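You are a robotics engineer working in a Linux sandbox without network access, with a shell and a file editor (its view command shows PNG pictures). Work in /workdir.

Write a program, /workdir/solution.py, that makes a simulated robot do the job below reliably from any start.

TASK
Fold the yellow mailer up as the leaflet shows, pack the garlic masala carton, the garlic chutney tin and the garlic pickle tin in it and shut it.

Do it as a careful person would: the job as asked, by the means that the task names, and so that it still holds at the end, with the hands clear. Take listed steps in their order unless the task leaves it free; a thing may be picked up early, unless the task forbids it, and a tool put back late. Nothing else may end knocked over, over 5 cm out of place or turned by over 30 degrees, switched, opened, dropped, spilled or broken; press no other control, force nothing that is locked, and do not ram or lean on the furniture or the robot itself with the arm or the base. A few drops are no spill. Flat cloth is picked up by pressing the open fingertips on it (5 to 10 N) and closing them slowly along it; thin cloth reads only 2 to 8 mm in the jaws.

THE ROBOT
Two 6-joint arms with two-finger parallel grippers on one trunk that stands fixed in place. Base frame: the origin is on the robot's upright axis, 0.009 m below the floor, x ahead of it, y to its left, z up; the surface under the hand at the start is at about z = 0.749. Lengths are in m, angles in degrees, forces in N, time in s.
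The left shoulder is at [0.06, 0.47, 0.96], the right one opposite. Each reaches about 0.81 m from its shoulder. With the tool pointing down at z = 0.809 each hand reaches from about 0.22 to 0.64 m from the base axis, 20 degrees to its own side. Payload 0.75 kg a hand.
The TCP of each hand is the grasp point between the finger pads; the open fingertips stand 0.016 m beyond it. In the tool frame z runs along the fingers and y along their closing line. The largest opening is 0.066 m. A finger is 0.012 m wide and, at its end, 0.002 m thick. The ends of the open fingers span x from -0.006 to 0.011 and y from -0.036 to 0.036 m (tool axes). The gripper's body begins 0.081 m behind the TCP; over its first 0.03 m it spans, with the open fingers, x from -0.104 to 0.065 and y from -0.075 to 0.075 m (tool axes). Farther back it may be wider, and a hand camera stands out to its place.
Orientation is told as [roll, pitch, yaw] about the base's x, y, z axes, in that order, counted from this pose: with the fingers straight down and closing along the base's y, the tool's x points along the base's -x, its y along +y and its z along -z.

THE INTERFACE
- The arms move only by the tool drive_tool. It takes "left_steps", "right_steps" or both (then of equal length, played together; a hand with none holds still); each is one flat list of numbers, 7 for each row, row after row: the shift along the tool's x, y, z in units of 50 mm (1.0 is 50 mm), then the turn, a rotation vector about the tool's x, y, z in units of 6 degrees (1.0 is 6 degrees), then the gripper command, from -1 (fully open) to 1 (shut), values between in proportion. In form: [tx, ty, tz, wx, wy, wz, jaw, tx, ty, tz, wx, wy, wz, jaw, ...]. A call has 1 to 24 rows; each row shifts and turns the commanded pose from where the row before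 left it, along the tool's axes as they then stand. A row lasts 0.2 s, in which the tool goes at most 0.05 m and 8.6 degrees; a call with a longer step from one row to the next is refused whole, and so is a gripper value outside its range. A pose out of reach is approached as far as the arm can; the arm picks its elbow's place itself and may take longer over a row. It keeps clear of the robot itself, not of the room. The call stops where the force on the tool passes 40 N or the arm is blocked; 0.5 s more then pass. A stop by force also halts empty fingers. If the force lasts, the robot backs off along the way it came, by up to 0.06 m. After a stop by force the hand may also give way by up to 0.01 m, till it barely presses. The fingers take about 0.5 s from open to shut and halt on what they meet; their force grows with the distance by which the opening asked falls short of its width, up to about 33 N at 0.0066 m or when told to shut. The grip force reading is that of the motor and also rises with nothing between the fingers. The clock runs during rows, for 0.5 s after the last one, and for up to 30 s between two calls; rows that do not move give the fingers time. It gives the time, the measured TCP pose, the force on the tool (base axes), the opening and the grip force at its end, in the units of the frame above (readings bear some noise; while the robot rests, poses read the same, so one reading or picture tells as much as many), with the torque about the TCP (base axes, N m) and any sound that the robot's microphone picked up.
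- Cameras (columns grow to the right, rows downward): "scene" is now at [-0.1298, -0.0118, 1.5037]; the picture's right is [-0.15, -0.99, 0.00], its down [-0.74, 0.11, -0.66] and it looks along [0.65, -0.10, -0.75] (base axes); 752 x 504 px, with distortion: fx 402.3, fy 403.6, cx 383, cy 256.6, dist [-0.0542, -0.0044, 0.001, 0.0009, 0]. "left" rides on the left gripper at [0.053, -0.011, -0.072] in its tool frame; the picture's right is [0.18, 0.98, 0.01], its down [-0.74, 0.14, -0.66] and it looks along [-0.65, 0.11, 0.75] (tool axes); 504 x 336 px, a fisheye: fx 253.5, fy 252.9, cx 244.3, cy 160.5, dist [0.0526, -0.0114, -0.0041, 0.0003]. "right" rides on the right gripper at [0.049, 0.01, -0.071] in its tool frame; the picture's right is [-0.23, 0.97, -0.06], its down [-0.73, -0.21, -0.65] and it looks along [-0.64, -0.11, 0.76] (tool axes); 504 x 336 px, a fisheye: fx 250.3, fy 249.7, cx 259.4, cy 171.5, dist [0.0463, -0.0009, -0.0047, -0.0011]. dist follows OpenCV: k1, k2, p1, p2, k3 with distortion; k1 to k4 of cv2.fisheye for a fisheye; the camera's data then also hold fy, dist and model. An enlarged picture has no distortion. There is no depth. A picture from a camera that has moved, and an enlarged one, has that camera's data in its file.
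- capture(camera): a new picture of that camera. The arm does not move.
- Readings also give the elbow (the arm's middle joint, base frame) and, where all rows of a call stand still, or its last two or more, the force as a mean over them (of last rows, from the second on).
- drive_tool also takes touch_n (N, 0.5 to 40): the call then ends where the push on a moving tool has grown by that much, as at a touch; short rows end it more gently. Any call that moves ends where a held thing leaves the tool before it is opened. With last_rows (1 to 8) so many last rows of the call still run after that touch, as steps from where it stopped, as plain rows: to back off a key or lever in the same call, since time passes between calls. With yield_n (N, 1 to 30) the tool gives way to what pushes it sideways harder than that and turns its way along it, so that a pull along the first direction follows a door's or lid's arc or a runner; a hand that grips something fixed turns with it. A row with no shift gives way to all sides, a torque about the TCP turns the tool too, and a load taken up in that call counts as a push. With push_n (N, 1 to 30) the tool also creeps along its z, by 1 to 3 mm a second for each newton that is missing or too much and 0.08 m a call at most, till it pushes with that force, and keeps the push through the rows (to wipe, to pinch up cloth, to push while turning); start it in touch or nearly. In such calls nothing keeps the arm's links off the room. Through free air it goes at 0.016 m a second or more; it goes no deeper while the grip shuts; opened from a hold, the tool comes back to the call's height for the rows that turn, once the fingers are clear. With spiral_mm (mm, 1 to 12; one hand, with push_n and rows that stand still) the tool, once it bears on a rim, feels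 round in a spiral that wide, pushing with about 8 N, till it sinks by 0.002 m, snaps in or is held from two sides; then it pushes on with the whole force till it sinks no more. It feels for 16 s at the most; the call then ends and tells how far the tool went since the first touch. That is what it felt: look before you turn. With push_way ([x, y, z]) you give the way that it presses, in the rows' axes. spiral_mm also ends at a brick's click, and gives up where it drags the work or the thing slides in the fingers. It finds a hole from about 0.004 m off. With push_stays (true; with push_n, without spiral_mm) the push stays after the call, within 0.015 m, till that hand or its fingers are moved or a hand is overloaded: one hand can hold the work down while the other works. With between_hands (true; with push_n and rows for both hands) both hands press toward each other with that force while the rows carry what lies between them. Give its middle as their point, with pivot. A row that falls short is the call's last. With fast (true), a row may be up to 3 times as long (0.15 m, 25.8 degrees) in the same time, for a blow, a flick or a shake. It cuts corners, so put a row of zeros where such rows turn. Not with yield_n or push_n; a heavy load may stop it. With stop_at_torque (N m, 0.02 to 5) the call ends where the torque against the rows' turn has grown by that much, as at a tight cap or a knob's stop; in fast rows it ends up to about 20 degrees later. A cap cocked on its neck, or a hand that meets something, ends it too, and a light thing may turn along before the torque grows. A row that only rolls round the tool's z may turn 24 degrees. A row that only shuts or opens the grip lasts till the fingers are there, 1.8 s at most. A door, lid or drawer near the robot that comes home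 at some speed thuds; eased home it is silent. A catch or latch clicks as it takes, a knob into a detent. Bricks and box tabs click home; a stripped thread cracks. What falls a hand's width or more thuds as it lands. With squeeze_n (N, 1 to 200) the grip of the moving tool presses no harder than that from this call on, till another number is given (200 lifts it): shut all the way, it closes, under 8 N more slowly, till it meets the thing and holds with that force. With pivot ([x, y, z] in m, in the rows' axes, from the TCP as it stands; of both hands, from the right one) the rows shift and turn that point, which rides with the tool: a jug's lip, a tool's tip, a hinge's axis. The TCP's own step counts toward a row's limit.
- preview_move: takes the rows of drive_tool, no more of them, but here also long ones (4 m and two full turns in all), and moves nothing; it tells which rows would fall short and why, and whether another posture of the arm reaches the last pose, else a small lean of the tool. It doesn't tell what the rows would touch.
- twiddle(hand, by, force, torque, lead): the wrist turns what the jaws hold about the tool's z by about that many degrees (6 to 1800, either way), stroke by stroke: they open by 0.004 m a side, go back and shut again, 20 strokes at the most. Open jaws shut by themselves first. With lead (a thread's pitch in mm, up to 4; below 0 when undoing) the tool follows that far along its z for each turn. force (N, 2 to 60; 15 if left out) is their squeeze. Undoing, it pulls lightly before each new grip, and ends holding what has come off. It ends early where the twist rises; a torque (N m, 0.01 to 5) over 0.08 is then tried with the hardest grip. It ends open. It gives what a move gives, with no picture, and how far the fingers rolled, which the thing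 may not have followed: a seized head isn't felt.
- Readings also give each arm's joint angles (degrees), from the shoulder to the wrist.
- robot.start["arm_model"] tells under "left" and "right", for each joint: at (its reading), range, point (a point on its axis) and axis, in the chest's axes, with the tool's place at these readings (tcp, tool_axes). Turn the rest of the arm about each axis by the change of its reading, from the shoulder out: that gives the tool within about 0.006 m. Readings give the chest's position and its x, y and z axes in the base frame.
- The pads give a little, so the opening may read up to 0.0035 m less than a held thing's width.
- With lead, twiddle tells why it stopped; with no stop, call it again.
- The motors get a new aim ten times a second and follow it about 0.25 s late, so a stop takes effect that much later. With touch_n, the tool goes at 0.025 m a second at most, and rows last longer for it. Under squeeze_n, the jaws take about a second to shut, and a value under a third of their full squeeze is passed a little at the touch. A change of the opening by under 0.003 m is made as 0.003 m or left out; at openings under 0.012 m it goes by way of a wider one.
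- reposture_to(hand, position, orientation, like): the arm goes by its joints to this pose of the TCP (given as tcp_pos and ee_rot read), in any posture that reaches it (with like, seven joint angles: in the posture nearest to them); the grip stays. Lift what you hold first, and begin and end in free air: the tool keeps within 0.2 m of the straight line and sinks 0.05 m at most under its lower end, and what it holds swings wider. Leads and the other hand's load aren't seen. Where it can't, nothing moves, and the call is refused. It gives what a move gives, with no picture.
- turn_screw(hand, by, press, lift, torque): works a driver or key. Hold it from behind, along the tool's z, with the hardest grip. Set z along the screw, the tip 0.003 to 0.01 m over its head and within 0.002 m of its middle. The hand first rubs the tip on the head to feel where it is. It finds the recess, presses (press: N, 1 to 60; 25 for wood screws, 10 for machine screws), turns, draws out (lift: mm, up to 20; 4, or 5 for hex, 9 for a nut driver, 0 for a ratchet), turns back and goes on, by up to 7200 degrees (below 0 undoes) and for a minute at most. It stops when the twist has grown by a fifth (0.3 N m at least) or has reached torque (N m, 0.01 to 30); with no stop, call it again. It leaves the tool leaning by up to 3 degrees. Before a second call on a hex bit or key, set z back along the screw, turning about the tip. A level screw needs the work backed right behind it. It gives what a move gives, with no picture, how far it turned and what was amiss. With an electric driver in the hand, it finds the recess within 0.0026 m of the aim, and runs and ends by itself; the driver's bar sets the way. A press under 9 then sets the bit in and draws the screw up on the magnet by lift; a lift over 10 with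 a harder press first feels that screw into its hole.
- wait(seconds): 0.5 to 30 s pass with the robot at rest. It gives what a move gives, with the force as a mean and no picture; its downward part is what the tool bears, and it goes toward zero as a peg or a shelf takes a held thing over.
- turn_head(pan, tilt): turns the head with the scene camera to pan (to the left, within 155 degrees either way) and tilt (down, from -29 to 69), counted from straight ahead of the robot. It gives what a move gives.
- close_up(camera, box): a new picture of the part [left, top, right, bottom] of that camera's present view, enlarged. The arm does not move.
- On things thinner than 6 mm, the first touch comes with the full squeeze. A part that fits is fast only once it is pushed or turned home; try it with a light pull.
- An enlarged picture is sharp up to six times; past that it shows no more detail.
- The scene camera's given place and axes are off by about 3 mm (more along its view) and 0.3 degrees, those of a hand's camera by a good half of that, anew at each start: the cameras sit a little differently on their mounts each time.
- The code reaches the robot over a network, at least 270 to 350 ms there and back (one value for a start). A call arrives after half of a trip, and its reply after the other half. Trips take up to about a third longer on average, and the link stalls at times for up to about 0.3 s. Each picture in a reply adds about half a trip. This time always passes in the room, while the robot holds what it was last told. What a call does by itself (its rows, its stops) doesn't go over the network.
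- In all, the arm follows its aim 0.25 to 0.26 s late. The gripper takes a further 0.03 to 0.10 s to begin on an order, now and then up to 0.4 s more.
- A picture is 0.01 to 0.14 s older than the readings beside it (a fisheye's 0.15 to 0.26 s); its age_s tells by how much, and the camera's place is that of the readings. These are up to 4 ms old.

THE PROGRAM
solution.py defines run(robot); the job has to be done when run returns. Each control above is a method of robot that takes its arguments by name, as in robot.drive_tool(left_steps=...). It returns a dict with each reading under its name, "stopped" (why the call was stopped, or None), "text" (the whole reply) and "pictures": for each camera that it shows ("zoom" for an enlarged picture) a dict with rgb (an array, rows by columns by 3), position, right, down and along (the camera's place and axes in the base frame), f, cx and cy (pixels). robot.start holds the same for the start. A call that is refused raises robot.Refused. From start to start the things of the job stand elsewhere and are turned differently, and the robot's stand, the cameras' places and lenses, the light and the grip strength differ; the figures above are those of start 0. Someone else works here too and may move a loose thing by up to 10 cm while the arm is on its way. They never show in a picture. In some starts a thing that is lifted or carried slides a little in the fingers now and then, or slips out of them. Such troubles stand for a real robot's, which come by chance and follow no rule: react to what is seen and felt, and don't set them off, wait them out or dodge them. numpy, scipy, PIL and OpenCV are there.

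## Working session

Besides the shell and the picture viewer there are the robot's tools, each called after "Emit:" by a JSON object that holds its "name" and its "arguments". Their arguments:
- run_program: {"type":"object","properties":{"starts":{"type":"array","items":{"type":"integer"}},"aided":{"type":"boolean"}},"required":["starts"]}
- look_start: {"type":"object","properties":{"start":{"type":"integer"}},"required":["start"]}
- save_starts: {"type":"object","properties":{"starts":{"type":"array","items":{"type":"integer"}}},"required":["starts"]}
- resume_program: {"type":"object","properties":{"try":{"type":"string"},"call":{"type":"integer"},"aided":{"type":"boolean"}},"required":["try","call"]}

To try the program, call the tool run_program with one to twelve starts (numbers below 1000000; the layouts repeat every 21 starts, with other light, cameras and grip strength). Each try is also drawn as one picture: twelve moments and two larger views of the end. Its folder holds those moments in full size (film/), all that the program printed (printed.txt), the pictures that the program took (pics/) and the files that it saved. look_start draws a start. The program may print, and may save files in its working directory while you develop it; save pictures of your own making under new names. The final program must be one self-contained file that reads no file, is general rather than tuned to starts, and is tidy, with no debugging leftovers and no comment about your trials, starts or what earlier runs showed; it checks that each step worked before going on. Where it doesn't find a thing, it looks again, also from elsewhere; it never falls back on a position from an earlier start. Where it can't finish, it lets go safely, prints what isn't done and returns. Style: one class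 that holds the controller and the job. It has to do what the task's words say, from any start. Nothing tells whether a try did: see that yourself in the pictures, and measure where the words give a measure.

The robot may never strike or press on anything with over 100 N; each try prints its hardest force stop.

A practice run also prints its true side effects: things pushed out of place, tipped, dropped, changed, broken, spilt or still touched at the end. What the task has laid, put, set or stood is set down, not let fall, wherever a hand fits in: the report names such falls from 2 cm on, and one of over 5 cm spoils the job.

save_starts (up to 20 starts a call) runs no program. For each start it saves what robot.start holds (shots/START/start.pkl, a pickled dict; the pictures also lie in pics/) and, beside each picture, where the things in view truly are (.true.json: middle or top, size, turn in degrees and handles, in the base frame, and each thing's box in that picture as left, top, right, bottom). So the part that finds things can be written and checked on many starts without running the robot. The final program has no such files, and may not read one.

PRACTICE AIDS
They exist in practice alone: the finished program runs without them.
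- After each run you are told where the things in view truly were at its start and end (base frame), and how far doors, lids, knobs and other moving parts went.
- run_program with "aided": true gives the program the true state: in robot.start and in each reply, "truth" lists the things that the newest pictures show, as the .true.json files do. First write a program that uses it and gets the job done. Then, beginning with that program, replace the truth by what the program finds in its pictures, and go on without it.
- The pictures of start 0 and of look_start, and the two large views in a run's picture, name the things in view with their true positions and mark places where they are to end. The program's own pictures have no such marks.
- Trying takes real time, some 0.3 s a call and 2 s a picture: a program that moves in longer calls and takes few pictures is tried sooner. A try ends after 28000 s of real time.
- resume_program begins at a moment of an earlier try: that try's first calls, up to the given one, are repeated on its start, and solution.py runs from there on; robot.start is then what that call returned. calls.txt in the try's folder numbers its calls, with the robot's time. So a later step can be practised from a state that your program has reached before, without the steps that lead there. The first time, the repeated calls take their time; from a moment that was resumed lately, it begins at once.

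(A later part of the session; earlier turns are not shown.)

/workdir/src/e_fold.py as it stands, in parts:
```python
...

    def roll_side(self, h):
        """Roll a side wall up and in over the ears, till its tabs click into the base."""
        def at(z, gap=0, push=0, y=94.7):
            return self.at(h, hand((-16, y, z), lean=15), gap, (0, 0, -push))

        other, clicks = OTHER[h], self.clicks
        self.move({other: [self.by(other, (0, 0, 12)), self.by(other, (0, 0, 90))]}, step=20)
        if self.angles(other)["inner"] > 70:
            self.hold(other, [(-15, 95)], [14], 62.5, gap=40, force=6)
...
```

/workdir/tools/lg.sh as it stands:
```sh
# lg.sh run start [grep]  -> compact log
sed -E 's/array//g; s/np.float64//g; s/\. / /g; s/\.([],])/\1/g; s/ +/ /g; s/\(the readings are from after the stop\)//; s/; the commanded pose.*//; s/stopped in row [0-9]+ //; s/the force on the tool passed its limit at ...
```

View /workdir/v/a.png

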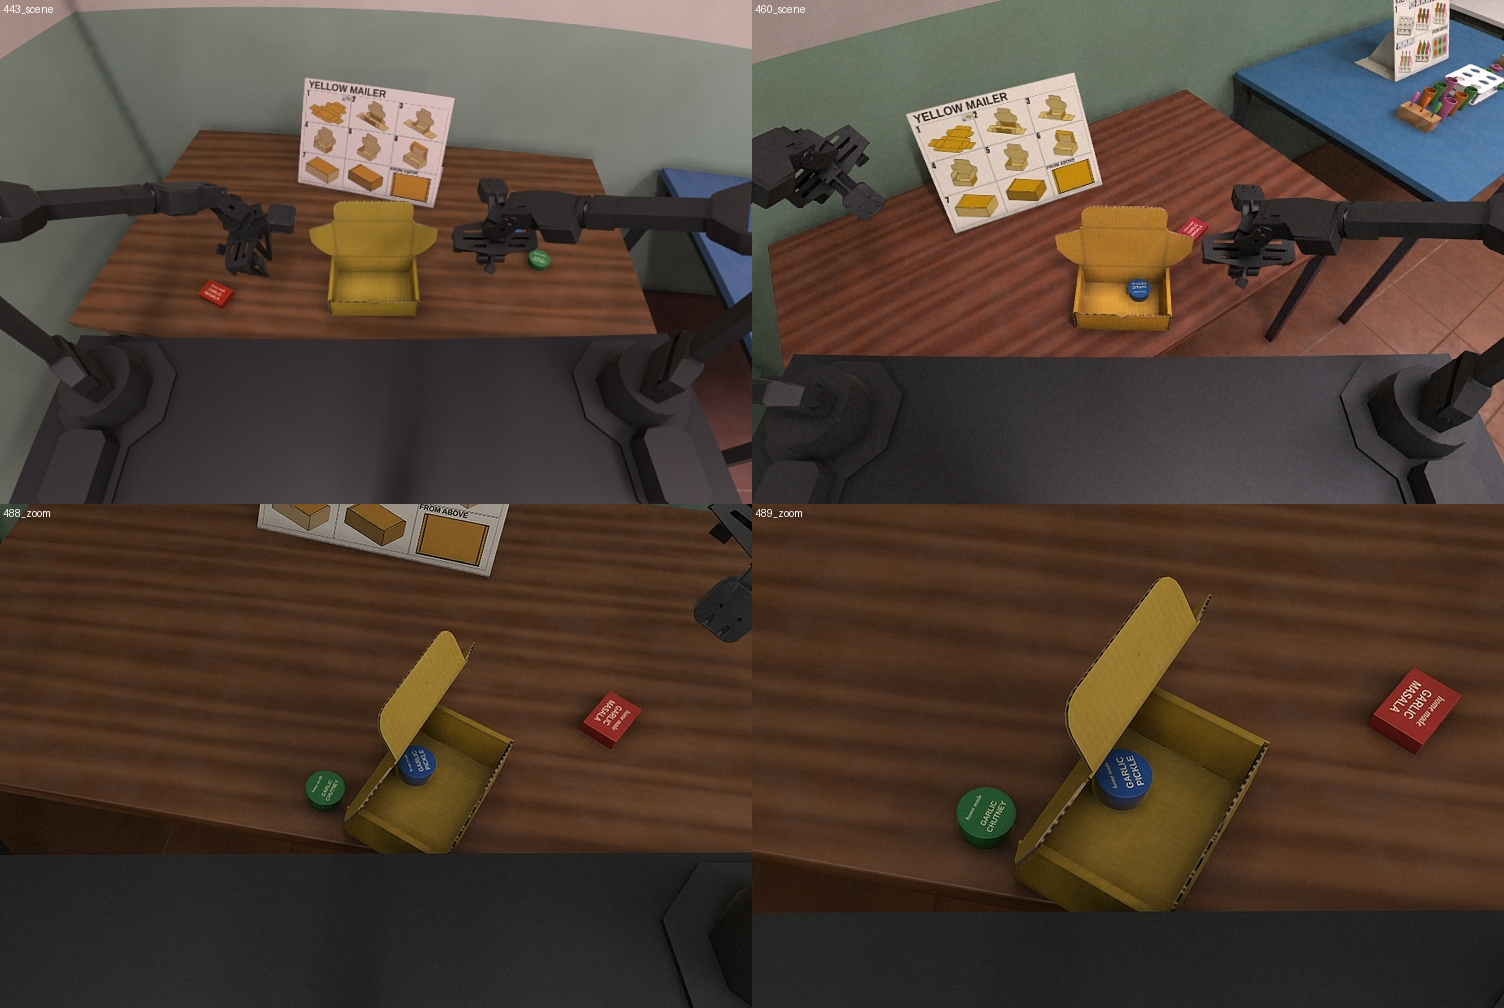

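```bash
cd /workdir && for s in 3 0 8; do W=400 bash tools/lg.sh 051 $s 'roll_side:(18|23|25|32|38)|crease_side:(7.lift_edge:19|14)|lift_edge:19' | sed -E 's/M\[.*err\[[^]]*\]//; s/[LR][bf]e[-0-9()]+ //g; s/^[0-9]+ [0-9]+s //; s/roll_side/rs/; s/look [a-z_]*:[0-9]*\.?//' | tr '\n' '|'; echo; echo; done; for s in 3 0 8; do bash tools/lg.sh 051 $s 'lift_edge:(11|13|14|15)' | sed -E 's/.*lift_edge:([0-9]+) (.) w0.0 off/\2/' | paste - - - -; done
```

```text
lift_edge:19 True met0.99  Lbe10|lift_edge:19 True met0.99  Rfe3|lift_edge:19 True met0.93  b85 Rfe12|lift_edge:19 True met0.94  b85 Rfe31(33)|lift_edge:19 True met0.88  b81 f87 Lo3 Lt2(24!!) Li28(7!!)|> rs:18 l w24.4 off[-4.7 -5 1.9] |> rs:23 l w8.6 off[-4.3 -1.8 0.6] |323 !! rs:25 None click, click |> rs:25 l w8.6 off[-3.9 -1.6 7 ] |> rs:32 l w0.0 off[-1.1 0.5 3.3] | True met0.83  b87 f90 Lo89 Lt89(81!!) Li90(99!!)|lift_edge:19 True met0.84  b88 f90(88) Lo91(90) Ro4 Lt79 Rt1(27!!) Li99 Ri30(5!!)|> rs:18 r w24.2 off[3.3 5.1 5.3] |> rs:23 r w8.3 off[3.6 1.4 4.6] |379 !! rs:25 None click, click |> rs:25 r w8.6 off[3.6 2 11.1] |> rs:32 r w0.0 off[0.4 -2.9 2.1] | True met0.83  b90 f91 l-3 Lo89 Ro89 Lt78(81) Rt90(81!!) Li99 Ri90(98!!)|

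lift_edge:19 True met1.00  |lift_edge:19 True met1.00  |lift_edge:19 True met1.00  Rbe10|lift_edge:19 True met1.00  Rbe31|lift_edge:19 True met0.95  b85 Lfe4|lift_edge:19 True met0.97  b85 Lfe28(30)|lift_edge:19 True met0.90  b80 f87 Ro3 Rt2(28!!) Ri27(1!!)|> rs:18 r w24.2 off[-3.4 5.6 3.2] |> rs:23 r w8.1 off[-3 2.3 1.4] |> rs:25 r w8.4 off[-2.8 2.5 9 ] |333 !! rs:32 None click, click |> rs:32 r w0.0 off[-0.9 -0.1 3.2] | True met0.81  b87 f89 Ro89 Rt92(81!!) Ri92(99!!)|lift_edge:19 True met0.89  b88 f89 Lo4 Ro92(90) Lt1(27!!) Rt80 Li30(5!!) Ri99|> rs:18 l w23.8 off[-0.1 -5.5 4.5] |> rs:23 l w8.4 off[-0.4 -2.5 2.9] |384 !! rs:25 None click, click |> rs:25 l w8.8 off[-0.3 -2.8 8.2] |> rs:32 l w0.0 off[-0.5 -0.6 3.6] | True met0.75  b90 f89 l-3 Lo89 Ro90 Lt90(81!!) Rt79 Li90(98!!) Ri99|

lift_edge:19 True met1.00  |lift_edge:19 True met1.00  Lbe27|lift_edge:19 True met0.94  b83 Lbe4|lift_edge:19 True met0.93  b83 Lbe4|lift_edge:19 True met0.91  b83 Rfe26(29)|lift_edge:19 True met0.88  b78 f87 Lo4 Lt2(26!!) Li29(7!!)|> rs:18 l w23.8 off[-4.7 -4.5 2 ] |> rs:23 l w8.3 off[-4.3 -0.8 0.2] |323 !! rs:25 None click, click |> rs:25 l w8.6 off[-4.2 -1.3 6.7] |> rs:32 l w0.0 off[-1.1 -0 3.6] | False met0.83  b87 f90 Lo89 Lt89(81!!) Li90(98!!)|lift_edge:19 True met0.86  b88 f90 Lo91 Ro3 Lt80(81) Rt1(27!!) Li98 Ri26(1!!)|> rs:18 r w22.0 off[1.5 5.3 4.9] |> rs:23 r w8.3 off[0.9 2 3.5] |> rs:25 r w8.3 off[1.3 2 11 ] |384 !! rs:32 None click, click |> rs:32 r w0.0 off[-0.7 -2.1 1.7] | True met0.75  b90 f89 Lo89 Ro89 Lt78(82) Rt90(80!!) Li98 Ri90(99!!)|

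l[2.1 -2.2 2 ] 	l[-0.8 -1 0.8] 	l[-1.1 -1.3 -2.1] 	l[-6.2 -9.6 1.5] 
l[1 -0.9 2.5] 	l[1.2 6 1.4] 	l[5.9 10.2 -0.8] 	l[3.4 5.9 -1.8] 
r[-0.5 0 2.3] 	r[0.9 1 2 ] 	r[0.5 1.4 -0.6] 	r[-0.9 8.7 -0.3] 
r[-1.8 0.2 3.2] 	r[3 -1.6 3.3] 	r[3.1 -11.1 0.3] 	r[1 -3.8 -0.6] 
l[0.2 0 2.5] 	l[0.7 5.5 1.2] 	l[-0.5 -1.9 -1.5] 	l[0.4 -0.4 1 ] 
r[0.2 1.3 2.8] 	r[0.5 -5.3 1.4] 	r[0.8 1.3 -1.9] 	r[1.5 1.6 1.2] 
r[0.7 0.1 2.2] 	r[-0.3 1.7 1.3] 	r[1 3.2 0.5] 	r[-3.9 9.1 0.9] 
r[1.9 2.2 2.9] 	r[0.4 0.6 1.5] 	r[-0.4 0.9 -0.7] 	r[-4.7 8.3 2 ] 
r[-1.1 0.4 1.4] 	r[-0.2 0.4 1.8] 	r[1.6 2 -0.2] 	r[-6.1 9.2 0.2] 
r[1.6 0.5 3.5] 	r[2.4 -5.5 1.3] 	r[5.6 -9.9 -1.1] 	r[3.8 -2.5 0.3] 
l[0.4 -0.8 2.6] 	l[0.9 -0.9 2.7] 	l[1.2 -0.8 -1.3] 	l[-1.3 -9.1 0.2] 
l[-2.3 -1.4 3.3] 	l[-0.1 0.4 3.3] 	l[-0.2 0.2 -1.1] 	l[0.1 -3.6 1.3] 
r[1.4 1 2.3] 	r[0.9 0.6 1.6] 	r[0.6 1 -0.2] 	r[0.6 1.7 2.7] 
l[0.7 -0.8 2.7] 	l[0.7 2.7 1.2] 	l[0.4 -0.2 -1.4] 	l[0 -1 2.4] 
l[-0.6 -2.3 3.5] 	l[-0.3 -1.4 1.5] 	l[-1.8 -5 1.8] 	l[0.3 -2.3 1.9] 
l[-0.7 -2 3.2] 	l[0.3 -0.7 1.5] 	l[0.1 -0.9 -1.5] 	l[1.6 -1.8 1.5] 
r[1.9 0.1 2.5] 	r[0.7 1.6 1.7] 	r[-0.3 1.7 -0.7] 	r[-2.2 7.1 -1.2] 
r[-1.1 -0.9 3.1] 	r[1.4 0.6 2.9] 	r[2.8 0.9 1.4] 	r[-0.3 7.8 -0.2] 
r[-0.8 -0.1 1.6] 	r[2.5 -2.5 1.6] 	r[3.1 -0.2 -2.7] 	r[3.7 2.2 1.1] 
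l[0.9 -1.9 2.5] 	l[1.9 1.3 1.6] 	l[3.3 -0.9 -2.6] 	l[3.7 -2.2 2.7] 
r[1 0.1 2.6] 	r[1.9 1.1 1.4] 	r[2.7 2.2 -1.3] 	r[2.2 2.1 1.8] 
```

```bash
cd /workdir && wc -l src/*.py tools/*.py && ls runs | tail -20
```

```text
   208 src/a_head.py
   196 src/b_arm.py
   276 src/c_eyes.py
   222 src/d_goods.py
   433 src/e_fold.py
    10 tools/build.py
    12 tools/cal1.py
    16 tools/calfit.py
    86 tools/debug.py
    74 tools/dry.py
     7 tools/ed.py
    51 tools/flatfit.py
    15 tools/fric.py
    32 tools/geo.py
    21 tools/geo2.py
    17 tools/kin.py
    46 tools/mk.py
    62 tools/mk3.py
    11 tools/mont.py
    13 tools/rect.py
    30 tools/rp.py
    18 tools/t1.py
    23 tools/t2.py
  1879 total
038_start3
039_start3
040_start3
041_start3
042_start3
043_start3
044_start3
045_start3
046_start3
047_start3
048_start3
049_start3
050_start0
050_start14
050_start3
050_start8
051_start0
051_start14
051_start3
051_start8
```

```bash
cd /workdir && cat src/a_head.py src/b_arm.py
```

```text
"""Fold a roll-end mailer from its flat blank, pack three goods in it and shut it.

Lengths are in mm, angles in degrees and forces in N. The mailer's frame has its origin in the
middle of the base panel, x toward the lid and z up. Moves on the mailer are written for the left
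hand and mirrored for the right one. Card springs back, so each crease is folded far beyond its
right angle, held there and eased back.
"""
import cv2
import numpy as np
from numpy.linalg import inv, norm
from scipy.ndimage import map_coordinates
from scipy.optimize import least_squares
from scipy.spatial.transform import Rotation

LEFT, RIGHT = "left", "right"
SIDE = {LEFT: 1, RIGHT: -1}
OTHER = {LEFT: RIGHT, RIGHT: LEFT}

# The robot. Its deck reaches out to DECK[0] and up to DECK[1].
DOWN = np.diag([-1.0, 1.0, -1.0])
SHOULDER = {h: np.array([60.0, 470.0 * side, 960.0]) for h, side in SIDE.items()}
UPPER_ARM, FOREARM, WRIST = np.array([59.55, 0.0, 300.0]), 300.0, 199.7
TIP = np.array([2.5, 0.0, 16.0])
DECK = (178, 833)
OPEN = 66
HOME = (5, -20, 125)
JOINT_RANGE = np.array([[-175, -104, 12, -175, -105, -175], [175, 70, 165, 175, 126, 175]])
JOINT_STIFFNESS = np.array([43, 265, 227, 10, 37, 10.4])
FINGER_EDGES = np.array([[(-8.9, 35.0, -3.45), (-2.5, 33.25, 14.55)],
                         [(-1.0, 33.05, 16.45), (6.7, 33.05, 16.45)],
                         [(8.4, 36.0, 14.55), (12.1, 43.5, -3.45)]])
FINGER_BALLS = np.array([(2, 2, 10, 7), (1, 7, -6, 13), (-1, 13, -28, 21), (-2, 14, -56, 30)])
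HAND_BALLS = np.array([(0, -55, -90, 24), (0, 55, -90, 24), (0, -22, -90, 30), (0, 22, -90, 30),
                       (51, 0, -72, 20), (-45, 0, -100, 22), (-85, 0, -110, 33),
                       (0, 0, -130, 40), (0, 0, -165, 40)])

# The goods, in the order of packing: colour channel, height, place in the tray, lean of the hand.
CARTON = "masala carton"
GOODS = {"pickle tin": (2, 24, (31, -32), 25),
         "chutney tin": (1, 21, (-27, -27), 0),
         CARTON: (0, 20, (4, 37), 10)}

# The blank's panels: parent, distance and direction of the crease, outline on the left half.
EAR = [(121.5, 95), (119, 127), (106, 151), (69.5, 151), (65.8, 147.5), (65.8, 95)]
SLOT = [(19.5, 88.8), (19.5, 93.8), (45, 93.8), (45, 88.8)]
PANELS = {
    "base": (None, 0, 0, [(61.5, 98.1), (-61.5, 98.1)]),
    "back": ("base", 61.5, 0, [(124.8, 95), (61.5, 95)]),
    "front": ("base", 61.5, 180, [(-61.5, 95), (-124, 95), (-124, 11), (-116, 8), (-113, 1)]),
    "lid": ("back", 124.8, 0, [(244.8, 87), (124.8, 87)]),
    "flap": ("lid", 244.8, 0, [(300.3, 62), (298.8, 69.7), (294.4, 76.1), (288, 80.5),
                               (280, 82), (244.8, 82)]),
    "wing": ("lid", 87, 90, [(237.5, 87), (217, 140), (176.5, 140), (150, 122), (139, 112),
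                             (131, 100), (127, 87)]),
    "back_ear": ("back", 95, 90, EAR),
    "front_ear": ("front", 95, 90, [(-x, y) for x, y in EAR[::-1]]),
    "outer": ("base", 98.1, 90, [(61.5, 98.1), (61.5, 161.3), (-61.5, 161.3), (-61.5, 98.1)]),
    "top": ("outer", 161.3, 90, [(58.5, 161.3), (58.5, 168.1), (-58.5, 168.1), (-58.5, 161.3)]),
    "inner": ("top", 168.1, 90, [(58.5, 168.1), (55.5, 228), (-55.5, 228), (-58.5, 168.1)]),
}
PARTS = [(name, side) for name, panel in PANELS.items() for side in (1, -1)
         if side == 1 or panel[2] == 90]


def cos(angle):
    return np.cos(np.radians(angle))


def sin(angle):
    return np.sin(np.radians(angle))


def bearing(x, y):
    return np.degrees(np.arctan2(y, x))


def unit(vectors):
    return vectors / (norm(vectors, axis=-1, keepdims=True) + 1e-9)


def rot(axis, angle):
    c, s = cos(angle), sin(angle)
    return np.array({"x": [[1, 0, 0], [0, c, -s], [0, s, c]],
                     "y": [[c, 0, s], [0, 1, 0], [-s, 0, c]],
                     "z": [[c, -s, 0], [s, c, 0], [0, 0, 1]]}[axis])


def to_turn(matrix):
    return Rotation.from_matrix(matrix).as_rotvec(degrees=True)


def from_turn(vector):
    return Rotation.from_rotvec(vector, degrees=True).as_matrix()


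def pose(position=(0, 0, 0), axes=np.eye(3)):
    matrix = np.eye(4)
    matrix[:3, :3], matrix[:3, 3] = axes, position
    return matrix


def apply(matrix, points):
    return np.asarray(points) @ matrix[:3, :3].T + matrix[:3, 3]


def heading(matrix):
    return bearing(*matrix[:2, 0])


def nudge(change, pivot=np.zeros(3)):
    """The rigid motion that turns by change[3:6] about the pivot and shifts by change[:3]."""
    axes = from_turn(change[3:6])
    return pose(pivot - axes @ pivot + change[:3], axes)


def difference(a, b):
    """Shift and turn from pose a to pose b."""
    return np.r_[b[:3, 3] - a[:3, 3], to_turn(b[:3, :3] @ a[:3, :3].T)]


def blend(a, b, share):
    return nudge(difference(a, b) * share, a[:3, 3]) @ a


def steps_between(a, b, step, turn):
    change = difference(a, b)
    return max(norm(change[:3]) / step, norm(change[3:]) / turn, 0.1)


def hand(point=(0, 0, 0), tilt=0, toward=90, spin=0, lean=0):
    """Fingertips at a point: spun, tilted toward a direction, then leaned toward the front."""
    axes = rot("y", -lean) @ rot("z", toward - 90) @ rot("x", -tilt) @ rot("z", spin)
    return pose(point, axes @ DOWN)


def forward(h, q):
    """The tool's pose and the elbow's place at these joint angles."""
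    axes = rot("z", -SIDE[h] * q[0]) @ rot("y", q[1])
    elbow = SHOULDER[h] + axes @ UPPER_ARM
    axes = axes @ rot("y", q[2])
    wrist = elbow + axes[:, 2] * FOREARM
    axes = axes @ rot("z", -SIDE[h] * q[3]) @ rot("y", q[4]) @ rot("z", -SIDE[h] * q[5])
    return pose(wrist + axes[:, 2] * WRIST, axes), elbow


def inverse(h, tool, bend):
    """Joint angles for a tool pose, with the wrist bent down (bend 1) or up (bend -1)."""
    x, y, z = tool[:3, 3] - tool[:3, 2] * WRIST - SHOULDER[h]
    far, slope, upper = norm([x, y, z]), bearing(z, np.hypot(x, y)), norm(UPPER_ARM)

    def corner(a, b):
        return np.degrees(np.arccos(np.clip((a * a + far * far - b * b) / (2 * a * far), -1, 1)))

    shoulder = slope - corner(upper, FOREARM) - bearing(UPPER_ARM[2], UPPER_ARM[0])
    forearm = slope + corner(FOREARM, upper)
    rest = bend * (rot("z", bearing(x, y)) @ rot("y", forearm)).T @ tool[:3, :3]
    return np.array([-SIDE[h] * bearing(x, y), shoulder, forearm - shoulder,
                     -SIDE[h] * bearing(rest[0, 2], rest[1, 2]),
                     bend * np.degrees(np.arccos(np.clip(bend * rest[2, 2], -1, 1))),
                     -SIDE[h] * bearing(-rest[2, 0], rest[2, 1])])


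def crease(name, side, angle):
    """The motion of a panel against its parent."""
    _, distance, direction, _ = PANELS[name]
    along = rot("z", direction * side)
    axes = along @ rot("y", -angle) @ along.T
    return pose(distance * (along[:, 0] - axes @ along[:, 0]), axes)


def frame(name, angles):
    """The motion of a left or middle panel from its place in the flat blank."""
    if name == "base":
        return np.eye(4)
    return frame(PANELS[name][0], angles) @ crease(name, 1, angles.get(name, 0))


def part(name, side):
    return PARTS.index((name, side if PANELS[name][2] == 90 else 1))


def project(view, points):
    seen = apply(inv(view["pose"]), points)
    flat = seen[..., :2] / np.maximum(seen[..., 2:], 1)
    if "dist" in view:
        radius = norm(flat, axis=-1, keepdims=True) + 1e-9
        if view["model"] == "fisheye":
            angle = np.arctan(radius)
            flat *= angle / radius * np.polyval([*view["dist"][::-1], 1], angle ** 2)
        else:
            flat *= np.polyval([*view["dist"][1::-1], 1], np.minimum(radius ** 2, 2.5))
    return flat * [view["f"], view.get("fy", view["f"])] + [view["cx"], view["cy"]]


def sample(image, pixels):
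    return map_coordinates(image, [pixels[..., 1], pixels[..., 0]], order=1, cval=np.nan)


def find_edges(image, pixels, normals, reach):
    """How far along each normal the picture darkens most, and by what share it does."""
    offsets = np.linspace(-reach, reach, 41)
    line = pixels[:, None] + normals[:, None] * offsets[:, None]
    light, dark = sample(image, line - normals[:, None]), sample(image, line + normals[:, None])
    drop = np.nan_to_num(light - dark)
    best = np.arange(len(pixels)), (drop * (1 - 0.3 * (offsets / reach) ** 2)).argmax(1)
    return offsets[best[1]], drop[best] / (np.nan_to_num(light[best]) + 0.5)


class MailerJob:
    """The arms' controller, the perception and the steps of the job."""

    def __init__(self, robot):
        self.robot = robot
        self.reply = robot.start
        self.clicks = 0
        self.aim = {h: self.reading(h) for h in SIDE}
        self.want = {h: self.joints(h) for h in SIDE}
        self.gap = {h: OPEN for h in SIDE}
        self.force = {h: np.zeros(3) for h in SIDE}
        self.sliding = {h: np.zeros(6) for h in SIDE}
        self.droop = {h: np.zeros(6) for h in SIDE}
        self.errors = {h: np.zeros((3, 6)) for h in SIDE}  # of the joints, the stand, the camera
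        self.pinched = {}
        self.mailer = pose((330, 0, 745))
        self.folds = np.zeros(len(PARTS))
        self.goods = {}
        self.scene = self.table = self.leaflet = None
        self.build_blank()

    # ------------------------------------------------------------------ the arms

    def reading(self, h):
        axes = Rotation.from_euler("xyz", self.reply[h + "_ee_rot"], degrees=True).as_matrix()
        return pose(np.array(self.reply[h + "_tcp_pos"]) * 1e3, axes @ DOWN)

    def joints(self, h):
        return inverse(h, self.reading(h), 1 if self.reply[h + "_joint angles"][-2] > 0 else -1)

    def width(self, h):
        return self.reply[h + "_gripper_width"] * 1e3

    def bend(self, h):
        return 1 if self.want[h][4] > 0 else -1

    def tool(self, h, q):
        """Where the tool truly is when the joints read q."""
        joints, stand, _ = self.errors[h]
        return nudge(stand, SHOULDER[h]) @ forward(h, q + joints)[0]

    def solve(self, h, tips, bend=None):
        """The joint readings that truly bring the fingertips to a pose."""
        joints, stand, _ = self.errors[h]
        tool = inv(nudge(stand, SHOULDER[h])) @ tips @ pose(-TIP)
        return inverse(h, tool, bend or self.bend(h)) - joints

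    def tips(self, h):
        return self.tool(h, self.want[h]) @ pose(TIP)

    def at(self, h, tips, gap=0, force=(0, 0, 0), mailer=None):
        """A target (pose, opening, force) from one in the mailer's frame."""
        mirror = np.diag([1, SIDE[h], 1, 1])
        place = (self.mailer if mailer is None else mailer) @ mirror
        return place @ tips @ mirror, gap, place[:3, :3] @ force

    def by(self, h, shift=(0, 0, 0), back=0, gap=None):
        """The present target, shifted in the mailer's axes and drawn back along the fingers."""
        shift = self.mailer[:3, :3] @ (np.array(shift) * [1, SIDE[h], 1])
        tips = pose(shift) @ self.tips(h) @ pose((0, 0, -back))
        return tips, self.gap[h] if gap is None else gap, np.zeros(3)

    def balls(self, h, q, gap):
        """Centres and radii of balls that cover the fingers, the hand and the forearm."""
        fingers = [(FINGER_BALLS + [0, gap / 2, 0, 0]) * [1, side, 1, 1] for side in (1, -1)]
        balls, tool = np.vstack([*fingers, HAND_BALLS]), self.tool(h, q)
        forearm = np.linspace(apply(tool, (0, 0, -WRIST)), forward(h, q)[1], 9)
        return np.vstack([apply(tool, balls[:, :3]), forearm]), np.r_[balls[:, 3], [36] * 9]

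    def margin(self, h, tips, gap=OPEN, bend=1):
        """How far a pose keeps from the joints' ends, the deck, the table and the leaflet."""
        q = self.solve(h, tips, bend)
        centres, radii = self.balls(h, q, gap)
        rooms = [(centres[:, ::2] - DECK).max(1), centres[:, 2] - self.mailer[2, 3] + 10]
        if self.leaflet is not None:
            x, y, z = apply(inv(self.leaflet), centres).T
            rooms.append(np.maximum(0.25 * z - x, abs(y) - 230))
        return min((q - JOINT_RANGE[0]).min(), (JOINT_RANGE[1] - q).min(), abs(q[4]) - 12,
                   (np.array(rooms) - radii).min())

    def move(self, ways, step=25, turn=6, **options):
        """Take each hand along straight lines through its targets."""
        ways = {h: way if isinstance(way, list) else [way] for h, way in ways.items()}
        now, plan = {h: (self.tips(h), self.gap[h], self.force[h]) for h in ways}, []
        for k in range(max(map(len, ways.values()))):
            goal = {h: way[min(k, len(way) - 1)] for h, way in ways.items()}
            count = np.ceil(max(max(steps_between(now[h][0], goal[h][0], step, turn),
                                    norm(goal[h][2] - now[h][2]) / 2) for h in ways))
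            for share in np.arange(1, count + 1) / count:
                plan.append({h: (self.solve(h, blend(now[h][0], goal[h][0], share)),
                                 *(a + (b - a) * share for a, b in zip(now[h][1:], goal[h][1:])))
                             for h in ways})
            now = goal
        return self.play(plan, **options)

    def swing(self, ways, gap=None):
        """Take each arm through its postures, along straight lines of the joint angles."""
        paths = {h: [self.want[h]] for h in ways}
        for h, path in paths.items():
            for q in ways[h]:
                tools = [forward(h, p)[0] for p in np.linspace(path[-1], q, 9)]
                count = max(8 * max(steps_between(a, b, 42, 7.8) for a, b in zip(tools, tools[1:])),
                            abs(q - path[-1]).max() / 14)
                path += list(np.linspace(path[-1], q, int(count) + 2)[1:])
        return self.play([{h: (path[min(k, len(path) - 1)], self.gap[h] if gap is None else gap,
                               np.zeros(3)) for h, path in paths.items()}
                          for k in range(1, max(map(len, paths.values())))])

    def command(self, h, q, force):
        """The pose to ask of the soft joints so that they reach q and push with the force."""
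        self.sliding[h] = np.clip(self.sliding[h] + (q - self.want[h]) / 0.08, -1, 1)
        load = 0.2 + 0.5 * sin(q[1] + 11) + 0.25 * sin(q[1] + q[2])
        friction = np.array([0.15, load, 0.37, 0.22, 0.2, 0.18]) * self.sliding[h]
        sag = np.array([0, load - 0.38, -0.05, 0, 0.15, 0]) + self.droop[h]
        push = np.zeros(6)
        if force.any():
            ends = np.array([apply(forward(h, q + d)[0], TIP) for d in np.eye(7, 6) * 0.01])
            torque = (ends[:6] - ends[6]) / np.radians(0.01) @ force / 1e3
            push = np.degrees(torque / JOINT_STIFFNESS)
        return forward(h, q + friction - sag + push)[0]

    def play(self, plan, still=0, free=False, **options):
        """Drive through a plan of (joints, opening, force); false if a force stopped it.

        With free, the plan ends in free air, and the joints' droop is learnt from it.
        """
        hands = list(plan[0])
        for _ in range(4):
            if self.send(self.rows(plan), still, options):
                break
            for h in hands:
                self.aim[h], self.want[h] = self.reading(h), self.joints(h)
                self.force[h] = np.zeros(3)
            if self.reply["stopped"] and "held thing" not in self.reply["text"]:
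                return False
            off = [sum(norm(row[h][0] - self.want[h]) for h in hands) for row in plan]
            plan = plan[np.argmin(off) + 1:] or plan[-1:]
        for h in hands:
            lag = self.joints(h) - self.want[h]
            if abs(lag).max() > 25:
                raise RuntimeError(f"the {h} arm does not follow")
            if free:
                self.droop[h] = np.clip(self.droop[h] + 0.7 * lag, -1.5, 1.5)
        return True

    def rows(self, plan):
        rows = {h: [] for h in plan[0]}
        for entry in plan:
            goals = {}
            for h, (q, gap, force) in entry.items():
                goals[h] = self.command(h, q, force)
                self.want[h], self.gap[h], self.force[h] = q, gap, force
            count = np.ceil(max(steps_between(self.aim[h], goals[h], 48, 8.4) for h in goals))
            for h, goal in goals.items():
                for left in np.arange(count, 0, -1):
                    aim = blend(self.aim[h], goal, 1 / left)
                    change, self.aim[h] = inv(self.aim[h]) @ aim, aim
                    rows[h].append([*change[:3, 3] / 50, *to_turn(change[:3, :3]) / 6,
                                    np.clip(1 - 2 * self.gap[h] / OPEN, -1, 1)])
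        return rows

    def send(self, rows, still, options):
        """Play rows in as many calls as they take; false if one of them ended early."""
        rows = {h: np.array(some + [[0] * 6 + some[-1][6:]] * still) for h, some in rows.items()}
        for k in range(0, max(map(len, rows.values())), 24):
            steps = {h + "_steps": some[k:k + 24].ravel().tolist() for h, some in rows.items()}
            self.reply = self.robot.drive_tool(**steps, **options)
            self.clicks += str(self.reply.get("heard")).count("click")
            if self.reply["stopped"] or any(words in self.reply["text"]
                                            for words in ("out of reach", "held thing")):
                return False
        return True

    def wait(self, seconds):
        self.reply = self.robot.wait(seconds=seconds)

    def home(self, *hands):
        self.swing({h: [np.r_[HOME, self.want[h][3:]]] for h in hands})

    def go(self, h, target, bend=1):
        """Travel to a target in free air; the wrist makes its large turns at home."""
        q, gap = self.solve(h, target[0], bend), target[1]
        way = [np.r_[HOME, self.want[h][3:]], np.r_[HOME, q[3:]], q]
        if bend != self.bend(h):
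            across = np.r_[HOME, 0, 25 * bend, (q[5] + self.want[h][5]) / 2]
            self.swing({h: [way.pop(0), across * [1, 1, 1, 1, -1, 1]]}, gap)
            self.want[h], self.aim[h] = across, forward(h, across)[0]
            turn = Rotation.from_matrix(self.aim[h][:3, :3] @ DOWN).as_euler("xyz", degrees=True)
            self.reply = self.robot.reposture_to(
                hand=h, position=(self.aim[h][:3, 3] / 1e3).tolist(), orientation=turn.tolist(),
                like=np.insert(across, 2, 0).tolist())
        elif abs(q - self.want[h])[3:].max() < 50:
            way = [q]
        if not self.swing({h: way}, gap):
            raise RuntimeError(f"the {h} arm met something on its way")
```

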